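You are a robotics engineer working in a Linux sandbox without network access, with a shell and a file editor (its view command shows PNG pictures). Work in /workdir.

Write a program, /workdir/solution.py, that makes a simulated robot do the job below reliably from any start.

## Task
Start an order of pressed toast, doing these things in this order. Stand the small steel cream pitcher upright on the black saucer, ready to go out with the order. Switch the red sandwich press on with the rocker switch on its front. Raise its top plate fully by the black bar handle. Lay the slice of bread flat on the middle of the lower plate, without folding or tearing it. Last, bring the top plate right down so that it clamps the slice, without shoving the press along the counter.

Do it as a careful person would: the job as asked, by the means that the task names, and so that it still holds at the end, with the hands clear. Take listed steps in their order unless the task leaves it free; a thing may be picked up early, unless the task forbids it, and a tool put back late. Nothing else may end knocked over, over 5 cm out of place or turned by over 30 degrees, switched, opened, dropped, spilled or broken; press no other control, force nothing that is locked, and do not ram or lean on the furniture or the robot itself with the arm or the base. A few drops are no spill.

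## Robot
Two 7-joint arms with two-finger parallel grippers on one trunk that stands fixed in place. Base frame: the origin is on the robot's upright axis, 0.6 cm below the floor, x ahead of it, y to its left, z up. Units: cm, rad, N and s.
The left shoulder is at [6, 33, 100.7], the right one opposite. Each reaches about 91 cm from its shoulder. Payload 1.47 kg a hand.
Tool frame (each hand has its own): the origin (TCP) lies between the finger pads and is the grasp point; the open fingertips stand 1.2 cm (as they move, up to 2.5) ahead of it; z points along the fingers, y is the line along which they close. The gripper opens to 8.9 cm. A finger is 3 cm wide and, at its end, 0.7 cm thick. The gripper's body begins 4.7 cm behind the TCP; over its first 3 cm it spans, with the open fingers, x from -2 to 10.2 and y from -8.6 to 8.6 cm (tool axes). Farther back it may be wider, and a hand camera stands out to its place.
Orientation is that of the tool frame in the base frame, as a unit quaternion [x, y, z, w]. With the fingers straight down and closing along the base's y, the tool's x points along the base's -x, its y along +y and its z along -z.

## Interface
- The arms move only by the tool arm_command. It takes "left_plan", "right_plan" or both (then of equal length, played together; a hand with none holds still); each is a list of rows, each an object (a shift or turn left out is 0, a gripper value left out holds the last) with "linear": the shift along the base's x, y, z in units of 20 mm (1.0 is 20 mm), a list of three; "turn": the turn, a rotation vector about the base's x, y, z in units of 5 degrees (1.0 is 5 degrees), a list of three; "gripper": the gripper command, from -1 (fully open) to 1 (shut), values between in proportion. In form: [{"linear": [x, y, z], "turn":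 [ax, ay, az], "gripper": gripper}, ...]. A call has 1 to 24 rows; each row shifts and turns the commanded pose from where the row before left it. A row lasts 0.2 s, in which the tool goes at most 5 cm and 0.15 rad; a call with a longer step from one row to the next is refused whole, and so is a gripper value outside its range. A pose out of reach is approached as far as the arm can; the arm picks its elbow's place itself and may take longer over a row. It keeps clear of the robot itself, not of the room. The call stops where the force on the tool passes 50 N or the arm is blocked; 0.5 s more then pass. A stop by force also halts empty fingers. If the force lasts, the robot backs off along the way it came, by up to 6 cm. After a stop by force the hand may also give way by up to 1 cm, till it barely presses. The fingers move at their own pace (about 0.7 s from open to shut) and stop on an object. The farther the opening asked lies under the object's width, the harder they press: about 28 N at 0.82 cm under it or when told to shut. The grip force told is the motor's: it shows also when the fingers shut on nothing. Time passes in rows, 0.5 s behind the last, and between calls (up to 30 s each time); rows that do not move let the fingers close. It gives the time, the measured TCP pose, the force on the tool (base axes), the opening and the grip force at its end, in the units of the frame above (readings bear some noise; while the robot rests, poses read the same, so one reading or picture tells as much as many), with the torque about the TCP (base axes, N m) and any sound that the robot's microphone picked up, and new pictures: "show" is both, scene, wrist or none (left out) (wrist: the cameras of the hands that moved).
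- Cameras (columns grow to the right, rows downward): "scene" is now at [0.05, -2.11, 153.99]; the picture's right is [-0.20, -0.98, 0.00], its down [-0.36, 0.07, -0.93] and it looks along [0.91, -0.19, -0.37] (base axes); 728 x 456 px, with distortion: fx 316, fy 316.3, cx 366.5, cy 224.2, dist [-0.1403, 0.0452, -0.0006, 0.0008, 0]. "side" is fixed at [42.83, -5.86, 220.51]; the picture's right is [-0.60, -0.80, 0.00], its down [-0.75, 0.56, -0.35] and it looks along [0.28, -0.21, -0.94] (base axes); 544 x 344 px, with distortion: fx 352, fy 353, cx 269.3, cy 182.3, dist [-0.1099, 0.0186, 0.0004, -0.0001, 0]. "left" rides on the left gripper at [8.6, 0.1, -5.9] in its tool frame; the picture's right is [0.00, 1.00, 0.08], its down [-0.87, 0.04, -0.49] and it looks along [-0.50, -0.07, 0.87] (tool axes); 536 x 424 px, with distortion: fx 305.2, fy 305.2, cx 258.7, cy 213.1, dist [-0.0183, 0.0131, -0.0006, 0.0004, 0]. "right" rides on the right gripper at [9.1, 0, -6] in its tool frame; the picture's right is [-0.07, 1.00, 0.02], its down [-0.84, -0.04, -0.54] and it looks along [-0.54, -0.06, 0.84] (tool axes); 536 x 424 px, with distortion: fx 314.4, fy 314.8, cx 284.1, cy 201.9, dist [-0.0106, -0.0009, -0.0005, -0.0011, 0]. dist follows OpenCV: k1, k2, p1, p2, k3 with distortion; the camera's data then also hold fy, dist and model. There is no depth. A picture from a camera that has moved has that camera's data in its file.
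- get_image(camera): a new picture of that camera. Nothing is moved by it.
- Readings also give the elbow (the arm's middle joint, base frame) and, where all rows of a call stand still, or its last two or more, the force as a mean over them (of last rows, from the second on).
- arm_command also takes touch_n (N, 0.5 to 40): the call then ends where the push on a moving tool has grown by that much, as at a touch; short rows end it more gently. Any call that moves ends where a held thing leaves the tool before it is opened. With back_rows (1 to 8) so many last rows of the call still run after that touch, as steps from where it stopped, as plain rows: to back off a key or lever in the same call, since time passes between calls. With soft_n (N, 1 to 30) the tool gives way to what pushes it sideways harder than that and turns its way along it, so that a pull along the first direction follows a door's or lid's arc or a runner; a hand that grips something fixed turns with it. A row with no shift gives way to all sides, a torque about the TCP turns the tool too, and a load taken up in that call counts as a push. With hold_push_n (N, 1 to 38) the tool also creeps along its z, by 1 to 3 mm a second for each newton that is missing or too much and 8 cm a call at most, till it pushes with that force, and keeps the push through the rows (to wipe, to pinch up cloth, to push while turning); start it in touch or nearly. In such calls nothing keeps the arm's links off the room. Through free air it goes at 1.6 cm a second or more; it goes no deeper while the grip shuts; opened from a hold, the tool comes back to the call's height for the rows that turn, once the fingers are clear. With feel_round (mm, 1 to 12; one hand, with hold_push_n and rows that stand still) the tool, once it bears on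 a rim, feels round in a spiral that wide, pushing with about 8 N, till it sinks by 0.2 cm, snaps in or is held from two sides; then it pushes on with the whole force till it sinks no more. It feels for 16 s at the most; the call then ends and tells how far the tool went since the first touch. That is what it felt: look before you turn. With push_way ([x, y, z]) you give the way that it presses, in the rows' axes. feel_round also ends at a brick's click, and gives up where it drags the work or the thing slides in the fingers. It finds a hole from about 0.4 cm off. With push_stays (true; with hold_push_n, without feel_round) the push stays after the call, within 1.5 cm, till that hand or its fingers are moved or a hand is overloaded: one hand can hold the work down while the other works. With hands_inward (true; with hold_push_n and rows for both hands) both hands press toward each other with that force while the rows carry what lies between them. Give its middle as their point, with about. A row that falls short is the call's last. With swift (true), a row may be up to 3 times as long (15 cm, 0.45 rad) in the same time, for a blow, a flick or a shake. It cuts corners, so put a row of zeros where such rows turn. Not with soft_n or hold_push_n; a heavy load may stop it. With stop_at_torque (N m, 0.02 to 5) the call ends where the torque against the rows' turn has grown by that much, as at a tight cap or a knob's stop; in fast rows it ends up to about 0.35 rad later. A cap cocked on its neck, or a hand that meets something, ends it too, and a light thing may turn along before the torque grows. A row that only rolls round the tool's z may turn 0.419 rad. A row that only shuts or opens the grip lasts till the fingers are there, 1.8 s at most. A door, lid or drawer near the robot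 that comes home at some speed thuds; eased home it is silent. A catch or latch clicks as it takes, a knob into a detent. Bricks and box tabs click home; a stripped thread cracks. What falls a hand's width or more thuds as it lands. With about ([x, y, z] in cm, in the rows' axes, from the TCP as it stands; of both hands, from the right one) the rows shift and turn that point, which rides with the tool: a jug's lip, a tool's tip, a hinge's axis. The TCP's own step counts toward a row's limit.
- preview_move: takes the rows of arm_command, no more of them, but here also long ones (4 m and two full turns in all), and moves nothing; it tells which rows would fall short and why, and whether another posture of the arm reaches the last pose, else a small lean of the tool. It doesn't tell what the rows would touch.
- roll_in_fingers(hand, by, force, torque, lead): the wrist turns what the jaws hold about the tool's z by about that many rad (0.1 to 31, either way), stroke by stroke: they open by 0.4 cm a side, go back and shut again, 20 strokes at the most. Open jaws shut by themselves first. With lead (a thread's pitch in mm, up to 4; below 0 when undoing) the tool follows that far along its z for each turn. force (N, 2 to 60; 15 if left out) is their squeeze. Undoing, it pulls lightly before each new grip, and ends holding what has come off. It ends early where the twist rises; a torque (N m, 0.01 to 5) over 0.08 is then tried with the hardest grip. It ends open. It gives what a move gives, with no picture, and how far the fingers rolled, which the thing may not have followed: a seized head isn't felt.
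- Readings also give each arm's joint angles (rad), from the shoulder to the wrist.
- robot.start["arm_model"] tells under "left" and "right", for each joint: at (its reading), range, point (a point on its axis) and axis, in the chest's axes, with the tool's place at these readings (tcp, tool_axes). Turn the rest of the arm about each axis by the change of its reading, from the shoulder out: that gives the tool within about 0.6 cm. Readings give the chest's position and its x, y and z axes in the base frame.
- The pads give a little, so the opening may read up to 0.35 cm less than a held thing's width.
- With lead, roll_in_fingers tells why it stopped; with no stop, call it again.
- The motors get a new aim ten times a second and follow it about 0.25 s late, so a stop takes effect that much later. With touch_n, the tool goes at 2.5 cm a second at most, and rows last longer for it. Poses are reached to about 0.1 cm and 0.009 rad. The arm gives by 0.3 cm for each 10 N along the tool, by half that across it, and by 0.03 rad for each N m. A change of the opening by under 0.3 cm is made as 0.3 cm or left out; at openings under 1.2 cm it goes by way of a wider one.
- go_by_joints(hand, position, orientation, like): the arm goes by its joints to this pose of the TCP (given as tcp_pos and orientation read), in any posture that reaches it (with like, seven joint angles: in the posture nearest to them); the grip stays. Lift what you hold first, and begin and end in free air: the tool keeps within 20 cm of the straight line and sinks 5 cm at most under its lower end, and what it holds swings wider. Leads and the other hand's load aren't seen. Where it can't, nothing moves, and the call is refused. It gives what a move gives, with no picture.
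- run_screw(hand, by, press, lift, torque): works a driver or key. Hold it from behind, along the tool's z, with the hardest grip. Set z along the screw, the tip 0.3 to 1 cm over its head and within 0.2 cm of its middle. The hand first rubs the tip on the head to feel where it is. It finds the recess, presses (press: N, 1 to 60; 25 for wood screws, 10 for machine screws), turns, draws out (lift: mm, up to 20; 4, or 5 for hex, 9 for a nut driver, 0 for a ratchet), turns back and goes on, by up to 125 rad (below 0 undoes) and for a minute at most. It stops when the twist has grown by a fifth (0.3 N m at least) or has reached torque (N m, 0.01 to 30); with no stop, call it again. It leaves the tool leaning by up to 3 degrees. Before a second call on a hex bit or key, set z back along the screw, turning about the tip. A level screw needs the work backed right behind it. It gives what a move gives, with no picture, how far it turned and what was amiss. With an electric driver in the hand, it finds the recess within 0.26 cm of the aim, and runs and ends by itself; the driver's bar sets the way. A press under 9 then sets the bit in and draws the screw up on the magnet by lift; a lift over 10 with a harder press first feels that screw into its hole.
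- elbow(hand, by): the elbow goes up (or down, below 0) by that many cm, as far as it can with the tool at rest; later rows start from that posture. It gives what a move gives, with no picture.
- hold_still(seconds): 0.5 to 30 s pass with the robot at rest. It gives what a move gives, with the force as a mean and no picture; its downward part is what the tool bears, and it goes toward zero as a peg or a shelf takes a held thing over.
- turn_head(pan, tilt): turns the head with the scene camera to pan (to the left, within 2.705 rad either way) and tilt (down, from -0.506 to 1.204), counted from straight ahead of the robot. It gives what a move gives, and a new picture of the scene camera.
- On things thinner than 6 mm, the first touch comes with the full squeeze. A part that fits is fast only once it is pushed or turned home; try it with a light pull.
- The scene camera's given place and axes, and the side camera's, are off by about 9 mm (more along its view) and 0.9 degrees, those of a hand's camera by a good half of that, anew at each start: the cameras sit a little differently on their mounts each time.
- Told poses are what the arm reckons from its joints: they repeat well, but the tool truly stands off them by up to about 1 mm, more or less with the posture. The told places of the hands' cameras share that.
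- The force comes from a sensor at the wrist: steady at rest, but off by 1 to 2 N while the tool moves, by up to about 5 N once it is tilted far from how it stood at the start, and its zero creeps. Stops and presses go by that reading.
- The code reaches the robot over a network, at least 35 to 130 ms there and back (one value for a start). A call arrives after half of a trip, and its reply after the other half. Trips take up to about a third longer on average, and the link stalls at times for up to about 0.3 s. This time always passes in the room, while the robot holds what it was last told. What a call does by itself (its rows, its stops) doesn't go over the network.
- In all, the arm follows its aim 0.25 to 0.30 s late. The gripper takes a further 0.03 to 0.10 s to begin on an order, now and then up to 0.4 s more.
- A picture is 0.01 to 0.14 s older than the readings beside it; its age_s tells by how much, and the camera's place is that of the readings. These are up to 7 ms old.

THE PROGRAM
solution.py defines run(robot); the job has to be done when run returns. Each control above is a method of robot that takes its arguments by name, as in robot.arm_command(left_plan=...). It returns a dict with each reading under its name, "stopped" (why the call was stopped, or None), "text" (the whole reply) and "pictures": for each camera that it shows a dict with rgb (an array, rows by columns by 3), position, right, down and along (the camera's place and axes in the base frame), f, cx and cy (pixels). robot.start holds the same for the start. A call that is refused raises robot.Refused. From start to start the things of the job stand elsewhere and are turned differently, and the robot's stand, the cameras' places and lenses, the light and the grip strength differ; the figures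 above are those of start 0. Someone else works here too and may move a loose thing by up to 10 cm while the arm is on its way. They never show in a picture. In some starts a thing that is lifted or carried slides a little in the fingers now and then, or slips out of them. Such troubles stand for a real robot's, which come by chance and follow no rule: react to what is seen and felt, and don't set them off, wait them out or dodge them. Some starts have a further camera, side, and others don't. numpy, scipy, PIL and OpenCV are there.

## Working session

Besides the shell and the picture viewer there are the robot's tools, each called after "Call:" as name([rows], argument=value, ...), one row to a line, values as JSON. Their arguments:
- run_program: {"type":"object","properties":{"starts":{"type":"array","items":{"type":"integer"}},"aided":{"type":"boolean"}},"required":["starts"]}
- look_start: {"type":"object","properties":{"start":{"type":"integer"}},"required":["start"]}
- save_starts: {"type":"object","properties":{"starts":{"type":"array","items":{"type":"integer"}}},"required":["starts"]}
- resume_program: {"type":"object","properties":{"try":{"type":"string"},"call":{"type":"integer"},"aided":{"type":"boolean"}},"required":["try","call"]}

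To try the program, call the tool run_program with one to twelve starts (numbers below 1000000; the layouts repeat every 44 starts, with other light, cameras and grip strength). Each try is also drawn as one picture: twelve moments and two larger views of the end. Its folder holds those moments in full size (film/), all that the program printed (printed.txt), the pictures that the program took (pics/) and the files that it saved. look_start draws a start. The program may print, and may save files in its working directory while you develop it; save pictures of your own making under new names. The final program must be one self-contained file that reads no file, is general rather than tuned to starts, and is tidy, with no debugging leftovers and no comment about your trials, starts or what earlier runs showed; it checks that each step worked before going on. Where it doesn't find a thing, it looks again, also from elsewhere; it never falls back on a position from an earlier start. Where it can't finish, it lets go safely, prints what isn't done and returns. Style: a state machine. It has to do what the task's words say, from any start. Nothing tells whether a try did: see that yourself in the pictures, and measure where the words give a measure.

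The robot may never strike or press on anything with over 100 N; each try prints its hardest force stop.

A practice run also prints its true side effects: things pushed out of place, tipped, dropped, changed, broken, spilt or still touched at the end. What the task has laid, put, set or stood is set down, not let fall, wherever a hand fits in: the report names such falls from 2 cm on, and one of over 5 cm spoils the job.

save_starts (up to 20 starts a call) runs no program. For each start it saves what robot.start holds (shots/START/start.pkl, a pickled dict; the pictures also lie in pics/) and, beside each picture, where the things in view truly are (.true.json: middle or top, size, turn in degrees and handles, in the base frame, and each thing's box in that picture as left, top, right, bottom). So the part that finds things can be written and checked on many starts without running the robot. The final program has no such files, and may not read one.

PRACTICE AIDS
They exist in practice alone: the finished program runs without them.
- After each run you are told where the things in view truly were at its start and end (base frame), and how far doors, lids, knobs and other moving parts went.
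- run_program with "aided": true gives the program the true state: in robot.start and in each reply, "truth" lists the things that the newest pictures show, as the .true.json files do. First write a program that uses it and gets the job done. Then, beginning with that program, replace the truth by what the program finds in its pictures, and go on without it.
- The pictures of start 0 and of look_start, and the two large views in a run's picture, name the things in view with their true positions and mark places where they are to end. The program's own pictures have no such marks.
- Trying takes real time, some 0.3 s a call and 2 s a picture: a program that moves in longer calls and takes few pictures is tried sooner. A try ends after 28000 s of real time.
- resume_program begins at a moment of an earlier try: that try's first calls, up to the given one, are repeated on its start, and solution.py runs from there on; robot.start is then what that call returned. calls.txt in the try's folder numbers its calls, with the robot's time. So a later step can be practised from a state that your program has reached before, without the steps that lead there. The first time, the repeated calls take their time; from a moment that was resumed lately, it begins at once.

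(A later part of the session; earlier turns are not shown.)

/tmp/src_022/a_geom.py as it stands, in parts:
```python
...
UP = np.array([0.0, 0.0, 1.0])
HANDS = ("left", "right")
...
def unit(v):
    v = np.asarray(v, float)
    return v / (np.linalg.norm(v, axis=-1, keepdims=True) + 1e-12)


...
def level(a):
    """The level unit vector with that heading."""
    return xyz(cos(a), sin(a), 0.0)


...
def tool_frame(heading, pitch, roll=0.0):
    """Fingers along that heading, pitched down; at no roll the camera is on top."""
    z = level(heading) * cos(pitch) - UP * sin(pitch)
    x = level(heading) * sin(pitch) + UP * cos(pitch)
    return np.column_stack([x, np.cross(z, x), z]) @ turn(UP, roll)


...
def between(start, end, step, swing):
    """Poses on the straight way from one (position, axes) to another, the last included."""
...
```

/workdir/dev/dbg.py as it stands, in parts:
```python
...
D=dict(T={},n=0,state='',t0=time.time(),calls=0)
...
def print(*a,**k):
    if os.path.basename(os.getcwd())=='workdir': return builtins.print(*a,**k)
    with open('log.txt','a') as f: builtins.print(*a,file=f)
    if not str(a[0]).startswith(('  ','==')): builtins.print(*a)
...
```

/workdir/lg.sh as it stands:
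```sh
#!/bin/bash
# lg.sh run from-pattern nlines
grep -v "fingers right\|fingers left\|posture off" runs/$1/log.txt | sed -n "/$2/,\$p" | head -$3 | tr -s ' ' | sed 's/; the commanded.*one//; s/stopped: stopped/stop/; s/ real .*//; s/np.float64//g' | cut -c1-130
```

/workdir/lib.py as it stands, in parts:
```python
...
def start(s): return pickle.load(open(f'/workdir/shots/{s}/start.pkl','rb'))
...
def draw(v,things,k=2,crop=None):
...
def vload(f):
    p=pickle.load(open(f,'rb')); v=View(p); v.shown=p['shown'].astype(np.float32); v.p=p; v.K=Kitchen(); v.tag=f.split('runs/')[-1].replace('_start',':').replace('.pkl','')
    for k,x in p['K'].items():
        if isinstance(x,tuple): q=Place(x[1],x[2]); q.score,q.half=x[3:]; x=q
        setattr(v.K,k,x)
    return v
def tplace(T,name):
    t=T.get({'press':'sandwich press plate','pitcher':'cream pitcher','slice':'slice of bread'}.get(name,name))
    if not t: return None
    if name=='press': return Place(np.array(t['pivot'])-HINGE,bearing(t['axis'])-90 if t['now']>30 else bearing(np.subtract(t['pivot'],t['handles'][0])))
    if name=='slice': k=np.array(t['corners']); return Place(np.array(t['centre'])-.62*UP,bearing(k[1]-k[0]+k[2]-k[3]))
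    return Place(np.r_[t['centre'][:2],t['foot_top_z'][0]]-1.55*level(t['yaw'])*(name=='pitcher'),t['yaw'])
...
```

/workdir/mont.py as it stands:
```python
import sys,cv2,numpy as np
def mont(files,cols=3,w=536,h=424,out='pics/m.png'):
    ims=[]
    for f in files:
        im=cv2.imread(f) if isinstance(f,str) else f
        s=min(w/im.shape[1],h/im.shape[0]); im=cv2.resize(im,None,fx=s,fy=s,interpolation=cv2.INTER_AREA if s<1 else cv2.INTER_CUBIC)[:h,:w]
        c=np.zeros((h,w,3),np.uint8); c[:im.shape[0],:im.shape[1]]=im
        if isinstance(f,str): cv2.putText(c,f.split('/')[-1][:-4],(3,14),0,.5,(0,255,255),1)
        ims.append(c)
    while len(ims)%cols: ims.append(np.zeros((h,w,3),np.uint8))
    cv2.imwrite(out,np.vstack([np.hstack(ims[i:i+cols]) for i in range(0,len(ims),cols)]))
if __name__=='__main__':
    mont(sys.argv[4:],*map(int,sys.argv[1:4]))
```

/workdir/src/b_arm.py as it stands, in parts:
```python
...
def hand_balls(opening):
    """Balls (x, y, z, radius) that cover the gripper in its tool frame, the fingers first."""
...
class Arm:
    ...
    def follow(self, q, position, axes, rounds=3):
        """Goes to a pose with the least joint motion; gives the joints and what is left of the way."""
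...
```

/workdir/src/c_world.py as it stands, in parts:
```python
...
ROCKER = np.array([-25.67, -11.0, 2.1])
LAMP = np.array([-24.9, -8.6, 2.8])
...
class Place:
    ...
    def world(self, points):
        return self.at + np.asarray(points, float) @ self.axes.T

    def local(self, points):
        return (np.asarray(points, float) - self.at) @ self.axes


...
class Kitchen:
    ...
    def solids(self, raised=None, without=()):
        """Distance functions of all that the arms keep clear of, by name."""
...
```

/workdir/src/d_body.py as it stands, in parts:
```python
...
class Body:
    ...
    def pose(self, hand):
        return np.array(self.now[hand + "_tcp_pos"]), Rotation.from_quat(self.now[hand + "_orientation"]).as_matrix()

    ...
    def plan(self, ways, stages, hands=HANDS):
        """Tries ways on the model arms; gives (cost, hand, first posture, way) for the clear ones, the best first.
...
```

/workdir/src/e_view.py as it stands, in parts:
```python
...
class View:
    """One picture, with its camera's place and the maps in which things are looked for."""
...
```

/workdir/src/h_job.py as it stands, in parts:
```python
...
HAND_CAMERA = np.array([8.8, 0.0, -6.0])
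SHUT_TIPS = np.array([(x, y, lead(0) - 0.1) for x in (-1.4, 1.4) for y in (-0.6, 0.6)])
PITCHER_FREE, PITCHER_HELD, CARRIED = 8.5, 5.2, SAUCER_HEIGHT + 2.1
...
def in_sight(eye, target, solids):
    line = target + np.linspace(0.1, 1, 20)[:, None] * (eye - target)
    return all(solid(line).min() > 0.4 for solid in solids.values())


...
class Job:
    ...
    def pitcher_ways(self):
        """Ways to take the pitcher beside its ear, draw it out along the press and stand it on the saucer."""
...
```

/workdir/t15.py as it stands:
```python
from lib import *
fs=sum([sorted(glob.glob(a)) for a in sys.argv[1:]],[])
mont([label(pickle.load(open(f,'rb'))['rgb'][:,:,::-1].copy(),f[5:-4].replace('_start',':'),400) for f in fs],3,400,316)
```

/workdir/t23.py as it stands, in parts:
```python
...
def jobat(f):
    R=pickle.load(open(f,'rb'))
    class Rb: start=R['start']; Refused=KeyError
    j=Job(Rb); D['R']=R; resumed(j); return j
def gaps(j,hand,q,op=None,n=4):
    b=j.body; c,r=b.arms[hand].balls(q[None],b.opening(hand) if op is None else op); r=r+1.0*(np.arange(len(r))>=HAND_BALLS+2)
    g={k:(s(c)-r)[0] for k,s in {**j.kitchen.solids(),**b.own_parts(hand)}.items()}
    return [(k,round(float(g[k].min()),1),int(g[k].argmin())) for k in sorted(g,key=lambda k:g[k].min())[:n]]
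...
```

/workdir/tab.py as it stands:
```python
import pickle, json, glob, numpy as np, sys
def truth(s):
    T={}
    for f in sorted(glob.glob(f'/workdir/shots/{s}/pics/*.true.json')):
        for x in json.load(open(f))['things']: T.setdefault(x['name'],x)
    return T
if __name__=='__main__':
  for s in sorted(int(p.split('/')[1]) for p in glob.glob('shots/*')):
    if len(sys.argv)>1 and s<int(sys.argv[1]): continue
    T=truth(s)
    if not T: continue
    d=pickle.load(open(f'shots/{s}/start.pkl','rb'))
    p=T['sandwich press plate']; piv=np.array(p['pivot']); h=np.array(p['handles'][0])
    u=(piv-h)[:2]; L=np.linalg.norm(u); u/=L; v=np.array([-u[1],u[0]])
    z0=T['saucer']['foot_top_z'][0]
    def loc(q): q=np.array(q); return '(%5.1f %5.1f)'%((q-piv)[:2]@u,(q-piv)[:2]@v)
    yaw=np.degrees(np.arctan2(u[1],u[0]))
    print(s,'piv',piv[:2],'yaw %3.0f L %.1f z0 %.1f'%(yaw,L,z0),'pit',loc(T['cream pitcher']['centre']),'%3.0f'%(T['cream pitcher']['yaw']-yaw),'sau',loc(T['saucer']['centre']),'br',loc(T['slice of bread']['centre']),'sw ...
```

```bash
cd /workdir && export OMP_NUM_THREADS=1 OPENBLAS_NUM_THREADS=1; ./lg.sh 046_start119 switch_on 60 | cut -c1-120 | head -60; echo; ./lg.sh 046_start138 "== align" 24 | cut -c1-130 | head -30; python3 t15.py 'runs/046_start119/v1[0-3]*' 'runs/046_start138/v0[45]*'
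```

```text
== switch_on call 43 t 81.4
 chose left 0.18 [(0, 70)] [ 1.15 -0.03 -0.1 1.63 -0.64 1.14 1.11]
 found press <[74.12 -9.57 90.9 ] 4.0> 0.63 err [-0.18 0.23 -0.05] -0.4
 chose right 8.21 [(60, 45, 105)] [-1.18 -0.66 0.75 2.52 1.22 1.48 -0.21]
 lamp 0.0124053955 0.0
 stop in row 14 (right hand): TOUCH [array([-0.4, -0.4, 0.5])]
switch_on: stopped in row 14 (right hand): the force on the tool changed by as much as was asked; the commanded pose now
== switch_on call 53 t 97.3
 chose right 0.19 [(0, 70)] [-0.58 -0.93 0.82 2.06 0.46 1.06 0.26]
 found press <[74.23 -9.65 90.9 ] 4.7> 0.71 err [-0.07 0.15 -0.05] 0.3
 chose right 8.12 [(60, 45, 105)] [-1.2 -0.63 0.76 2.5 1.21 1.48 -0.23]
 lamp 2.17556 0.0
 stop in row 4 (right hand): TOUCH [array([ 0.1, -0.5, 0.5])]
 pushed 0.2 [-1.5 -2.39 2.4 ] [ 0.29 -0.11 -0.07]
 pushed 0.4 [-2.1 -3.64 3.7 ] [ 0.53 -0.17 -0.22]
 pushed 0.6 [-2.8 -4.79 3.3 ] [ 0.74 -0.24 -0.42]
 pushed 0.8 [-2.37 -5.73 3.5 ] [ 0.88 -0.27 -0.58]
 lamp 2.4518356 0.0
 stop in row 2 (right hand): TOUCH [array([-0.2, -1.1, 0.5])]
 pushed 0.2 [-1.75 -2.97 2.5 ] [ 0.1 -0.08 -0.08]
 pushed 0.4 [-2.13 -3.94 2.4 ] [ 0.36 -0.13 -0.31]
 pushed 0.6 [-2.03 -5.15 2.8 ] [ 0.53 -0.16 -0.51]
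 pushed 0.8 [-2.06 -5.55 1.5 ] [ 0.7 -0.1 -0.78]
 lamp -0.70867157 0.0
 stop in row 6 (right hand): TOUCH [array([ 0.5, -0.6, 0.4])]
 pushed 0.2 [-1.18 -2.21 1.4 ] [ 0.48 0.04 -0.24]
 pushed 0.4 [-1.74 -2.87 2.3 ] [ 0.67 -0.06 -0.44]
 pushed 0.6 [-5.92 -3.73 5.8 ] [ 0.74 -0.05 -0.51]
 heard: click 87
 pushed 0.8 [-3.1 -5.97 2.1 ] [ 1.03 -0.11 -0.8 ]
 lamp 1.3675766 0.0
switch_on: the lamp does not light
== switch_on call 90 t 142.6
 chose right 0.19 [(0, 70)] [-0.59 -0.93 0.81 2.07 0.47 1.06 0.25]
 found press <[74.11 -9.74 90.9 ] 4.1> 0.74 err [-0.09 0.16 -0.05] 0.3
 chose right 7.83 [(60, 45, 105)] [-1.19 -0.65 0.75 2.52 1.22 1.49 -0.22]
 lamp 32.110825 0.0
 stop in row 4 (right hand): TOUCH [array([ 0.2, -0.2, 0.5])]
 pushed 0.2 [-1.33 -3.21 1.9 ] [ 0.28 -0.09 -0.08]
 pushed 0.4 [-2.69 -4.02 3.4 ] [ 0.44 -0.16 -0.21]
 pushed 0.6 [-2. -4.17 3.3 ] [ 0.63 -0.19 -0.44]
 pushed 0.8 [-2.58 -5.23 2.1 ] [ 0.83 -0.23 -0.62]
 lamp 27.971405 0.0
 stop in row 2 (right hand): TOUCH [array([ 0. , -3. , 0.2])]
 pushed 0.2 [-3.01 -4.2 3.1 ] [ 0.06 -0.04 -0. ]
 pushed 0.4 [-2.92 -4.4 4. ] [ 0.22 -0.11 -0.14]
 pushed 0.6 [-3.04 -6.1 3.4 ] [ 0.46 -0.16 -0.34]
 pushed 0.8 [-1.82 -5.78 1.5 ] [ 0.62 -0.16 -0.65]
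 lamp -2.6878967 0.0
 stop in row 4 (right hand): TOUCH [array([ 0. , -0.7, 0.1])]
 pushed 0.2 [-0.97 -2.34 1.8 ] [ 0.31 0.11 -0.24]
 pushed 0.4 [-2.38 -3.84 2.3 ] [ 0.49 0.03 -0.41]
 pushed 0.6 [-2.32 -4.44 4.4 ] [ 0.69 -0. -0.6 ]
 pushed 0.8 [-2.73 -5.92 3.8 ] [ 0.84 -0.05 -0.73]
 lamp 0.52606964 0.0
switch_on: the lamp does not light
== switch_on call 127 t 188.2
 chose right 0.19 [(0, 70)] [-0.58 -0.93 0.81 2.07 0.47 1.06 0.25]
 found press <[74.03 -9.79 90.9 ] 3.6> 0.72 err [-0.07 0.11 -0.05] 0.1
 POSTURE 16 37 [ 0.47 0.23 0.56 2.36 -0.32 -0.98 -0.89] [-1.62 -0.97 2.28 0.14 0.05 0.44 -1.4 ]

== align call 5 t 12.8
 found press <[64.78 -8.6 89.98] 5.3> 0.63 err [-1.72 -1.6 -0.77] -0.4
 found counter <[ 31.33 -24.35 89.98] 3.4> 0.99 
 merit 0.5353644155094925
 found kettle <[74.12 27.12 89.98] 203.4> 0.00 
 found bowl <[ 47.2 -39.54 89.98] -0.0> 0.95 err [-2.2 -1.44 -0.72] 0.0
 chose right 0.21 [(0, 70)] [ 0.16 -0.92 0.46 2.31 0.03 1.04 0.5 ]
 found press <[66.33 -7.07 90.57] 5.7> 0.71 err [-0.17 -0.07 -0.18] -0.0
 found kettle <[75.4 28.71 90.57] 203.8> 0.00 
 found bowl <[ 48.96 -38.14 90.57] 0.0> 0.95 err [-0.44 -0.04 -0.13] 0.0
== feel_counter call 8 t 20.0
 chose right 1.72 [(-12, 0, 50)] [ 0.66 -0.34 0.54 2.39 -0.63 0.83 -0.05]
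 stop in row 8 (right hand): TOUCH [array([ 1.8, -0.1, -0.3])]
 stop in row 21 (right hand): TOUCH [array([ 1.1, 0. , -0.4])]
 felt 90.72090997707247 0.15062192914605532 [ 0.17 26.38 -0.86]
== check_pitcher call 17 t 41.9
 chose right 0.32 [(30, 70)] [ 0.54 0.03 0.54 1.77 -0.51 0.73 0.76]
 found saucer <[44.94 35.32 90.72] 0.0> 0.62 err [-0.06 -0.38 0.02] 0.0
 found pitcher <[56.93 16.41 90.72] 93.0> 0.56 err [-0.09 -0.04 0.02] 2.0
 dial <[75.4 28.71 90.57] 212.8> 1.1184481
== move_pitcher call 20 t 46.3
 chose right 5.34 [(48, 44, 8.2)] [-0.03 0.32 0.83 1.91 -0.31 0.22 0.04]
 found pitcher <[57.08 16.46 90.72] 87.0> 0.74 err [0.05 0.01 0.02] -4.0
 stop in row 13 (right hand): TOUCH [array([1.1, 1.1, 0. ])]
```

View /workdir/pics/m.png

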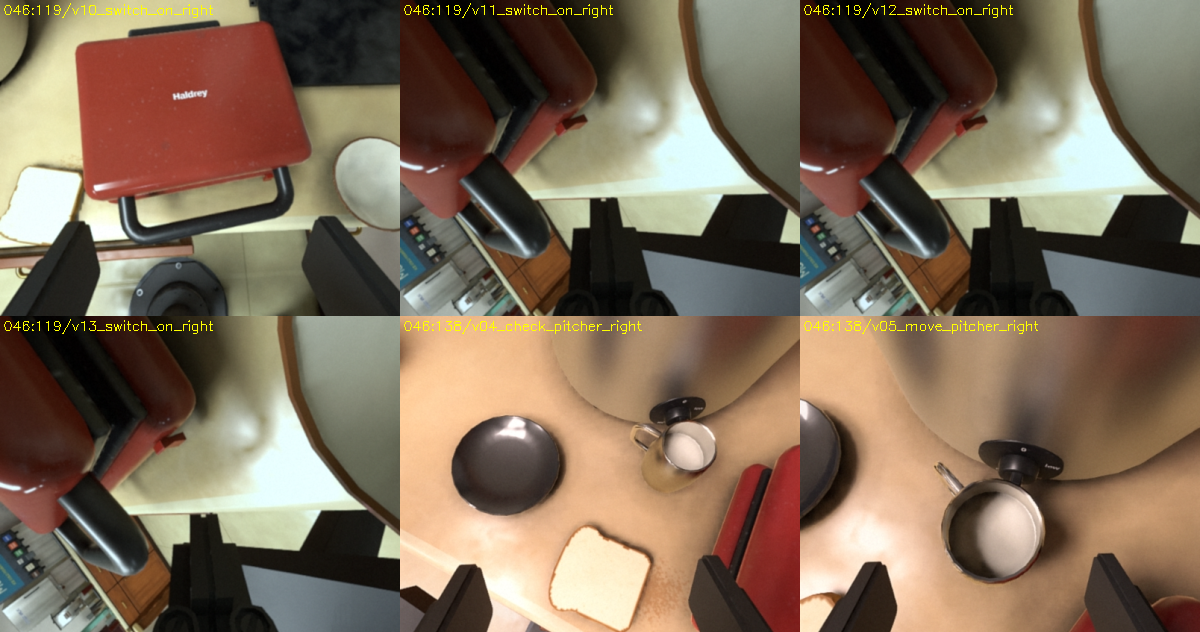

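```bash
cd /workdir && export OMP_NUM_THREADS=1 OPENBLAS_NUM_THREADS=1; tail -7 runs/046_start119/log.txt | cut -c1-160; grep "chose\|stopped\|dial" runs/046_start138/log.txt | tail -14 | cut -c1-110; cat t23.py; grep -h POSTURE runs/04[26]*/log.txt runs/03[789]*/log.txt | cut -c1-130 | awk '{print}' | python3 -c "
import sys,re,numpy as np
for l in sys.stdin:
    a=[np.array(x.split(),float) for x in re.findall(r'\[(.*?)\]',l)]
    if len(a)==2 and abs(a[1]).max()>.7: print(l.strip())
"; cat runs/04[26]*/calls.txt runs/03[789]*/calls.txt | grep -c go_by
```

```text
   chose right 0.19 [(0, 70)] [-0.58 -0.93  0.81  2.07  0.47  1.06  0.25]
   fingers right [ 0.58  0.36 -0.35] 0.68
   found press <[74.03 -9.79 90.9 ] 3.6> 0.72  err [-0.07  0.11 -0.05] 0.1
   POSTURE 16 37 [ 0.47  0.23  0.56  2.36 -0.32 -0.98 -0.89] [-1.62 -0.97  2.28  0.14  0.05  0.44 -1.4 ]
   stopped: stopped (right hand): the arm was blocked (forearm on something outside); the commanded pose is now the measured one []
   POSTURE 24 37 [ 0.87  0.29 -0.19  2.64 -0.76 -1.17 -0.8 ] [-0.86 -0.77  1.    0.62 -0.28  0.28 -1.79]
switch_on: stopped (right hand): the arm was blocked (forearm on something outside); the commanded pose is now the measured one
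   chose right 5.34 [(48, 44, 8.2)] [-0.03  0.32  0.83  1.91 -0.31  0.22  0.04]
   stopped: stopped in row 13 (right hand): TOUCH [array([1.1, 1.1, 0. ])]
   chose right 0.31 [(30, 70)] [ 0.05  0.03  1.03  1.79 -0.52  0.73  0.77]
   dial <[75.4  28.71 90.57] 212.8> 1.0858054
   chose right 5.34 [(48, 44, 8.2)] [-0.03  0.32  0.83  1.91 -0.31  0.22  0.04]
   stopped: stopped in row 13 (right hand): TOUCH [array([1.8, 2.2, 0.8])]
   chose right 0.3 [(30, 70)] [ 0.05  0.03  1.03  1.79 -0.52  0.73  0.77]
   dial <[75.4  28.71 90.57] 212.8> 1.0945162
   chose right 5.42 [(48, 44, 8.2)] [-0.04  0.32  0.83  1.92 -0.3   0.22  0.03]
   stopped: stopped in row 13 (right hand): TOUCH [array([2.1, 1.7, 1.5])]
   chose right 0.3 [(30, 70)] [ 0.05  0.02  1.03  1.79 -0.51  0.73  0.76]
   dial <[75.4  28.71 90.57] 212.8> 1.077962
   chose right 5.37 [(48, 44, 8.2)] [-0.03  0.32  0.83  1.92 -0.3   0.22  0.03]
   stopped: stopped in row 13 (right hand): TOUCH [array([1.4, 0.7, 0.8])]
from lib import *
exec(open('/workdir/dev/dbg.py').read())
def jobat(f):
    R=pickle.load(open(f,'rb'))
    class Rb: start=R['start']; Refused=KeyError
    j=Job(Rb); D['R']=R; resumed(j); return j
def gaps(j,hand,q,op=None,n=4):
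    b=j.body; c,r=b.arms[hand].balls(q[None],b.opening(hand) if op is None else op); r=r+1.0*(np.arange(len(r))>=HAND_BALLS+2)
    g={k:(s(c)-r)[0] for k,s in {**j.kitchen.solids(),**b.own_parts(hand)}.items()}
    return [(k,round(float(g[k].min()),1),int(g[k].argmin())) for k in sorted(g,key=lambda k:g[k].min())[:n]]
if __name__=='__main__':
    j=jobat('runs/038_start22/s002.pkl'); print(gaps(j,'left',j.body.joints('left')),gaps(j,'right',j.body.joints('right')))
POSTURE 16 16 [-1.75 -1.39  0.59  1.65  0.    1.52  0.  ] [-0.92 -0.84 -0.4   0.1   1.02 -0.52 -0.74]
POSTURE 16 16 [ 0.35 -0.93 -0.61  1.84  0.    0.85  0.  ] [ 0.94 -0.36 -0.28  0.06 -0.94 -0.31  0.57]
POSTURE 16 16 [-0.23 -1.19 -0.31  2.36 -0.55  1.24  0.34] [ 1.06 -0.13 -0.38 -0.01 -0.93  0.08  0.8 ]
POSTURE 16 21 [-0.98 -0.91 -0.92  2.63 -1.54 -0.39 -0.35] [ 0.61  0.04 -0.83 -0.05 -3.26 -0.91  2.62]
POSTURE 16 16 [-0.57 -1.1  -0.21  2.38 -0.26  1.12  0.1 ] [ 0.73 -0.04 -0.29  0.01 -0.64 -0.04  0.56]
POSTURE 16 21 [-0.99 -0.92 -0.91  2.64 -1.54 -0.38 -0.33] [ 0.58  0.04 -0.81 -0.05 -3.24 -0.89  2.61]
POSTURE 16 16 [-0.58 -1.1  -0.21  2.38 -0.25  1.12  0.07] [ 0.71 -0.05 -0.28  0.01 -0.63 -0.04  0.54]
POSTURE 8 21 [-0.79 -1.1  -0.52  2.55 -0.91  0.42 -0.1 ] [ 0.97 -0.49 -0.42  0.4   1.29  1.1  -1.58]
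POSTURE 16 16 [-0.57 -1.1  -0.21  2.38 -0.26  1.12  0.1 ] [ 0.72 -0.04 -0.29  0.01 -0.64 -0.04  0.55]
POSTURE 16 21 [-0.99 -0.92 -0.91  2.65 -1.54 -0.38 -0.33] [ 0.57  0.05 -0.81 -0.05 -3.25 -0.88  2.62]
POSTURE 16 16 [-0.23 -1.18 -0.3   2.36 -0.55  1.24  0.35] [ 1.06 -0.12 -0.38 -0.02 -0.93  0.09  0.8 ]
POSTURE 8 21 [-0.8  -1.11 -0.5   2.56 -0.93  0.43 -0.06] [ 1.   -0.48 -0.43  0.4   1.25  1.1  -1.55]
POSTURE 16 37 [ 0.47  0.23  0.56  2.36 -0.32 -0.98 -0.89] [-1.62 -0.97  2.28  0.14  0.05  0.44 -1.4 ]
POSTURE 24 37 [ 0.87  0.29 -0.19  2.64 -0.76 -1.17 -0.8 ] [-0.86 -0.77  1.    0.62 -0.28  0.28 -1.79]
POSTURE 24 24 [ 1.38 -1.19 -0.12  1.46  0.02  0.93 -0.01] [ 0.55 -0.14  0.26  0.05 -0.8  -0.2   0.42]
POSTURE 8 16 [ 1.05 -1.   -0.03  1.66 -0.    0.84 -0.03] [ 1.07 -0.07  0.08  0.08 -1.2  -0.47  0.61]
POSTURE 16 16 [ 1.38 -1.19 -0.12  1.46  0.02  0.93 -0.01] [ 0.55 -0.13  0.26  0.04 -0.8  -0.2   0.42]
POSTURE 16 16 [ 1.38 -1.19 -0.12  1.46  0.02  0.93 -0.01] [ 1.45 -0.58  0.58  0.08 -1.83 -0.92  0.56]
POSTURE 16 16 [ 1.38 -1.19 -0.12  1.46  0.02  0.93 -0.01] [ 0.55 -0.14  0.26  0.05 -0.8  -0.2   0.42]
POSTURE 16 16 [ 1.38 -1.19 -0.12  1.46  0.02  0.93 -0.01] [ 0.62 -0.17  0.3   0.06 -0.9  -0.26  0.45]
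POSTURE 8 16 [ 0.83 -0.72 -0.4   1.34 -0.06  1.81 -1.21] [ 0.94 -0.2  -0.16  0.03 -0.58 -0.13  0.45]
POSTURE 16 16 [ 0.68 -1.12 -0.62  1.83  0.    1.02  0.  ] [ 2.63 -1.41 -1.81  0.95  2.13  2.61 -2.7 ]
POSTURE 8 21 [-0.2  -1.02 -0.61  2.41 -1.03  0.47  0.3 ] [ 1.39 -0.53 -0.69  0.39  1.02  1.23 -1.44]
POSTURE 8 16 [ 0.83 -0.69 -0.41  1.31 -0.05  1.82 -1.23] [ 0.93 -0.2  -0.16  0.03 -0.57 -0.13  0.43]
POSTURE 16 16 [ 0.68 -1.12 -0.62  1.83  0.    1.02  0.  ] [ 2.63 -1.42 -1.82  0.96  2.13  2.61 -2.71]
POSTURE 24 24 [ 0.54 -0.93 -0.12  1.5   0.02  1.31 -0.02] [ 0.97 -0.13  0.07  0.06 -0.9  -0.32  0.51]
POSTURE 16 16 [ 0.54 -0.93 -0.12  1.5   0.02  1.31 -0.02] [ 0.97 -0.13  0.07  0.06 -0.9  -0.32  0.51]
POSTURE 16 16 [ 0.54 -0.93 -0.12  1.5   0.02  1.31 -0.02] [ 0.97 -0.13  0.07  0.06 -0.9  -0.32  0.51]
POSTURE 16 24 [ 1.5  -0.97 -0.44  1.7  -0.38  0.83  0.16] [ 0.61 -0.2  -0.09  0.   -0.8  -0.01  0.49]
POSTURE 24 24 [ 1.39 -1.19 -0.12  1.46  0.01  0.93 -0.01] [ 0.73 -0.21  0.35  0.07 -1.04 -0.33  0.51]
POSTURE 16 16 [ 1.39 -1.19 -0.12  1.46  0.01  0.93 -0.01] [ 0.96 -0.32  0.45  0.08 -1.31 -0.52  0.57]
POSTURE 24 24 [ 1.39 -1.19 -0.12  1.46  0.01  0.93 -0.01] [ 0.96 -0.32  0.46  0.09 -1.31 -0.52  0.57]
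1953
```

```bash
cd /workdir && export OMP_NUM_THREADS=1 OPENBLAS_NUM_THREADS=1; cat > t32.py <<'E'
from t23 import *
def opts(j,pitches=range(5,71,5),n=8,sight=False):
    K=j.kitchen; press=K.press; solids=K.solids(); inward=level(press.yaw); ways=[]
    screens = {name: solids[name] for name in ("bar", "right stay", "left stay", "top plate")}
    for aside,pitch,roll in itertools.product(range(-70,71,10),pitches,range(-180,180,15)):
        axes=tool_frame(press.yaw+aside,pitch,roll); tips=SHUT_TIPS@axes.T
        second,first=np.argsort(tips@inward)[-2:]; t=press.world(ROCKER)-tips[first]; away=t-inward-7*axes[:,2]
        s=in_sight(away+axes@HAND_CAMERA,press.world(LAMP),screens)
        if (tips[first]-tips[second])@inward>.3 and (s or not sight): ways.append((0,[(away,axes),(t-inward,axes),(t+.2*inward,axes)],(aside,pitch,roll,s,round(-unit(away+axes@HAND_CAMERA-press.world(LAMP))@inward,2))))
    P=[]
    for h in HANDS:
      seen=set()
      for c,h,q,w in j.body.plan(ways,[(0,solids,())]+[(0,solids,("press","top plate"))]*2,(h,)):
        if w[2] in seen or len(seen)>=n: continue
        seen.add(w[2]); q2=q[None]
        for p in between(w[1][0],w[1][2],2,1): q2,_=j.body.arms[h].follow(q2,p[0][None],p[1][None])
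        print(h,round(c,2),w[2],gaps(j,h,q2[0],0,5)[1:])
if __name__=='__main__':
    j=jobat('runs/046_start119/s090.pkl'); opts(j,n=6)
    j=jobat('runs/046_start138/s020.pkl'); P=j.body.plan(*j.pitcher_ways()); seen=set()
    print(D['T']['soup kettle heat dial'],j.kitchen.kettle)
    for c,h,q,w in P:
        if (h,w[2]) in seen or len(seen)>5: continue
        seen.add((h,w[2])); q2=q[None]
        for p in between(w[1][0],w[1][1],2,1): q2,_=j.body.arms[h].follow(q2,p[0][None],p[1][None])
        print(h,round(c,2),w[2],gaps(j,h,q2[0],PITCHER_FREE,5))
E
python3 t32.py; python3 -c "
from lib import *
print(np.c_[np.arange(47),hand_balls(0)][24:].tolist())"
```

```text
left 6.08 (-30, 5, 30, True, np.float64(0.88)) [('press', 0.1, 12), ('bar', 0.5, 36), ('top plate', 2.3, 18), ('right stay', 2.5, 35)]
left 8.05 (20, 45, -45, False, np.float64(0.62)) [('counter', 0.1, 12), ('bar', 0.7, 46), ('right stay', 0.8, 42), ('top plate', 1.9, 24)]
left 9.04 (-10, 30, 120, True, np.float64(0.92)) [('press', 0.1, 12), ('bar', 0.3, 36), ('right stay', 0.3, 36), ('bowl', 1.6, 46)]
left 9.2 (20, 45, -180, True, np.float64(0.91)) [('press', 0.1, 12), ('bar', 0.2, 42), ('right stay', 0.2, 42), ('bowl', 2.7, 36)]
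left 9.3 (20, 50, -45, False, np.float64(0.56)) [('counter', 0.3, 12), ('bar', 0.4, 42), ('right stay', 0.4, 42), ('top plate', 1.3, 24)]
left 9.62 (10, 45, -45, False, np.float64(0.59)) [('right stay', 0.1, 42), ('press', 0.1, 6), ('counter', 0.1, 12), ('top plate', 2.3, 46)]
right 6.54 (40, 50, -15, False, np.float64(0.39)) [('counter', 0.2, 12), ('top plate', 1.3, 46), ('bar', 1.5, 36), ('right stay', 1.5, 36)]
right 6.55 (40, 35, -45, False, np.float64(0.69)) [('top plate', 0.9, 24), ('bowl', 0.9, 40), ('bar', 1.2, 42), ('right stay', 1.2, 42)]
right 6.55 (50, 50, -15, False, np.float64(0.38)) [('counter', 0.2, 12), ('top plate', 1.2, 26), ('bowl', 1.4, 40), ('right stay', 2.0, 46)]
right 6.69 (40, 50, -30, False, np.float64(0.49)) [('counter', 0.2, 12), ('top plate', 1.1, 24), ('bowl', 1.6, 40), ('bar', 1.8, 42)]
right 6.7 (50, 55, -15, False, np.float64(0.33)) [('counter', 0.4, 12), ('top plate', 0.8, 26), ('bar', 1.6, 36), ('right stay', 1.6, 36)]
right 7.06 (40, 55, -30, False, np.float64(0.43)) [('counter', 0.4, 12), ('top plate', 0.6, 24), ('bar', 1.4, 42), ('right stay', 1.4, 42)]
{'name': 'soup kettle heat dial', 'centre': [61.7, 18.9, 95.9], 'handles': [[61.8, 19.0, 95.9]], 'moves': 'turns', 'axis': [-0.81, -0.59, 0.0], 'pivot': [62.5, 19.5, 95.9], 'now': 210.0, 'shut_open': [210.0, 0.0]} <[75.4  28.71 90.57] 212.8>
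right 5.34 (48, 44, 8.2) [('top plate', 0.3, 24), ('pitcher', 0.8, 0), ('ear', 1.7, 18), ('kettle', 1.9, 46), ('dial', 3.3, 6)]
right 5.49 (54, 51, 7.4) [('top plate', 0.4, 31), ('kettle', 0.6, 46), ('pitcher', 0.8, 0), ('ear', 2.1, 18), ('dial', 2.4, 6)]
right 5.52 (54, 51, 8.2) [('kettle', 0.6, 46), ('top plate', 0.8, 31), ('pitcher', 0.8, 0), ('ear', 2.1, 18), ('dial', 2.9, 6)]
right 5.53 (48, 51, 8.2) [('kettle', 0.5, 46), ('pitcher', 0.8, 0), ('top plate', 1.0, 24), ('ear', 1.7, 18), ('dial', 3.2, 6)]
right 5.72 (48, 44, 9.0) [('top plate', 0.7, 31), ('pitcher', 0.8, 0), ('kettle', 1.9, 46), ('ear', 2.0, 18), ('dial', 3.8, 3)]
right 5.75 (42, 44, 9.0) [('pitcher', 0.8, 0), ('top plate', 0.9, 24), ('ear', 1.6, 18), ('kettle', 1.9, 46), ('dial', 4.2, 3)]
[[24.0, 0.0, 4.5, -4.5, 1.0], [25.0, 0.0, 1.1, -2.264136013499786, 1.1], [26.0, 0.0, 2.6, -3.764136013499786, 1.1], [27.0, 0.0, 3.2, -7.2, 2.5], [28.0, 0.8, 2.3, -10.5, 3.0], [29.0, -0.8, 2.3, -10.5, 3.0], [30.0, 0.0, 4.5, -17.0, 1.4], [31.0, -4.0, 1.0, -9.2, 1.4], [32.0, -4.0, 1.0, -11.6, 1.4], [33.0, 0.0, -4.5, -4.5, 1.0], [34.0, 0.0, -1.1, -2.264136013499786, 1.1], [35.0, 0.0, -2.6, -3.764136013499786, 1.1], [36.0, 0.0, -3.2, -7.2, 2.5], [37.0, 0.8, -2.3, -10.5, 3.0], [38.0, -0.8, -2.3, -10.5, 3.0], [39.0, 0.0, -4.5, -17.0, 1.4], [40.0, -4.0, -1.0, -9.2, 1.4], [41.0, -4.0, -1.0, -11.6, 1.4], [42.0, 0.0, 0.0, -8.0, 3.4], [43.0, 0.0, 0.0, -13.5, 4.3], [44.0, 5.3, 0.0, -10.8, 1.2], [45.0, 7.2, 0.0, -9.5, 1.2], [46.0, 9.5, 0.0, -7.6, 2.6]]
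```

```bash
cd /workdir && export OMP_NUM_THREADS=1 OPENBLAS_NUM_THREADS=1; for d in runs/046*; do awk -v d=$(basename $d) '/^== switch_on/{on++} /^== check_raised/{on=9} on==1&&/chose.*\(.*,.*,.*\)/{split($0,a,"["); s=$3 a[2]} on==1&&/pushed/{n++; last=$0} on==1&&/click/{c++} END{print d,n,c,s,last}' $d/log.txt; done; cat > t33.py <<'E'
from t23 import *
def near(j,pose,op):
    K=j.kitchen; K.press=tplace(D['T'],'press'); b=hand_balls(op); c=pose[0]+b[:,:3]@pose[1].T
    S=K.solids(); g=sorted((round(float(x),2),k,i) for k,s in S.items() for i,x in enumerate(s(c)-b[:,3]) if not(i<24 and k in('press','pitcher','counter')))[:4]
    for x,k,i in g: n=unit([S[k](c[i]+e*.01)-S[k](c[i]) for e in np.eye(3)]); print(x,k,i,'at',K.press.local(c[i]),'n press',n@K.press.axes,'to thing, tool',-n@pose[1])
j=jobat('runs/046_start119/s090.pkl'); v=vload('runs/046_start119/v11_switch_on_right.pkl'); D['T']=v.p['truth']; p,R=v.p['pose']; near(j,(p+7*R[:,2]+.2*v.K.press.axes[:,0],R),0)
print()
j=jobat('runs/046_start138/s020.pkl'); K=j.kitchen; R=tool_frame(K.counter.yaw+48,44); near(j,(K.pitcher.at+8.2*UP,R),8.5)
E
python3 t33.py; python3 - <<'E'
from lib import *
ims=[]
for s,box in ((0,None),(3,None)):
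  d=start(s)
  for cam in d['pictures']:
    if cam in HANDS: continue
    v=View(d['pictures'][cam])
    for h in HANDS:
        p,R=np.array(d[h+'_tcp_pos']),Rotation.from_quat(d[h+'_orientation']).as_matrix()
        v.rgb=255*(View(d['pictures'][cam]).rgb/255.)**.6
        P=p+np.array([(x,y,-7.1) for x in(-1.5,0,1.5) for y in(-8.7,8.7)]+[(0,0,1)])@R.T
        im=draw(v,[P],6,40)
        if im.size: ims.append(cv2.resize(im,(300,300)))
mont(ims[:4],4,300,300)
E
```

```text
046_start105 1 1 4.39(50, 20, -30)]     pushed 0.2 [-6.94 -4.12  3.7 ] [ 0.95 -0.07 -0.17]
046_start112 2 1 9.25(30, 55, -45)]     pushed 0.4 [-7.92  0.82  3.9 ] [ 1.12 -0.09 -0.2 ]
046_start119   8.21(60, 45, 105)]  
046_start138    
046_start139 2 1 4.33(30, 20, -45)]     pushed 0.4 [-5.58 -0.49  1.9 ] [ 1.45 -0.09 -0.37]
046_start142 1 1 3.91(30, 20, -45)]     pushed 0.2 [-0.07  0.67  0.1 ] [ 1.35  0.12 -0.22]
046_start143 1 1 3.95(50, 20, -30)]     pushed 0.2 [-3.42 -0.83  1.  ] [ 1.07  0.01 -0.17]
046_start159 2 1 2.44(30, 20, -45)]     pushed 0.4 [-0.96 -0.29  0.3 ] [ 1.54 -0.03 -0.4 ]
046_start160 1 1 3.5(40, 20, -45)]     pushed 0.2 [2.17 0.89 0.  ] [ 1.04 -0.07 -0.22]
046_start164 1 1 6.3(30, 30, -60)]     pushed 0.2 [-0.38  0.12  0.4 ] [ 1.16  0.03 -0.16]
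046_start178 1 1 2.26(50, 15, -30)]     pushed 0.2 [ 0.21  0.3  -0.3 ] [ 1.09 -0.02 -0.21]
046_start189 2 1 2.22(40, 15, -30)]     pushed 0.4 [-7.59  0.31  3.4 ] [ 1.42  0.01 -0.31]
0.23 right stay 33 at [-27.71 -12.39   9.85] n press [-0.15 -0.91  0.39] to thing, tool [-0.41 -0.24  0.88]
0.56 bowl 46 at [-24.26 -22.47   7.26] n press [0.4  0.28 0.87] to thing, tool [0.04 0.95 0.31]
0.57 right stay 35 at [-28.52 -12.83   8.03] n press [-0.05 -0.96 -0.28] to thing, tool [-0.63 -0.66  0.41]
0.77 bowl 27 at [-33.01 -17.62   6.51] n press [-0.1   0.78  0.62] to thing, tool [ 0.69  0.72 -0.  ]

0.24 top plate 24 at [-5.07 15.25 13.01] n press [0.   0.56 0.83] to thing, tool [-0.88  0.39  0.29]
0.29 top plate 32 at [-14.19  15.55  13.35] n press [0.   0.58 0.82] to thing, tool [-0.88  0.4   0.27]
0.44 top plate 31 at [-12.99  16.79  11.68] n press [0.   0.98 0.19] to thing, tool [-0.63  0.68 -0.38]
0.68 top plate 29 at [-11.16  16.81  14.89] n press [0.  0.6 0.8] to thing, tool [-0.88  0.42  0.24]
```

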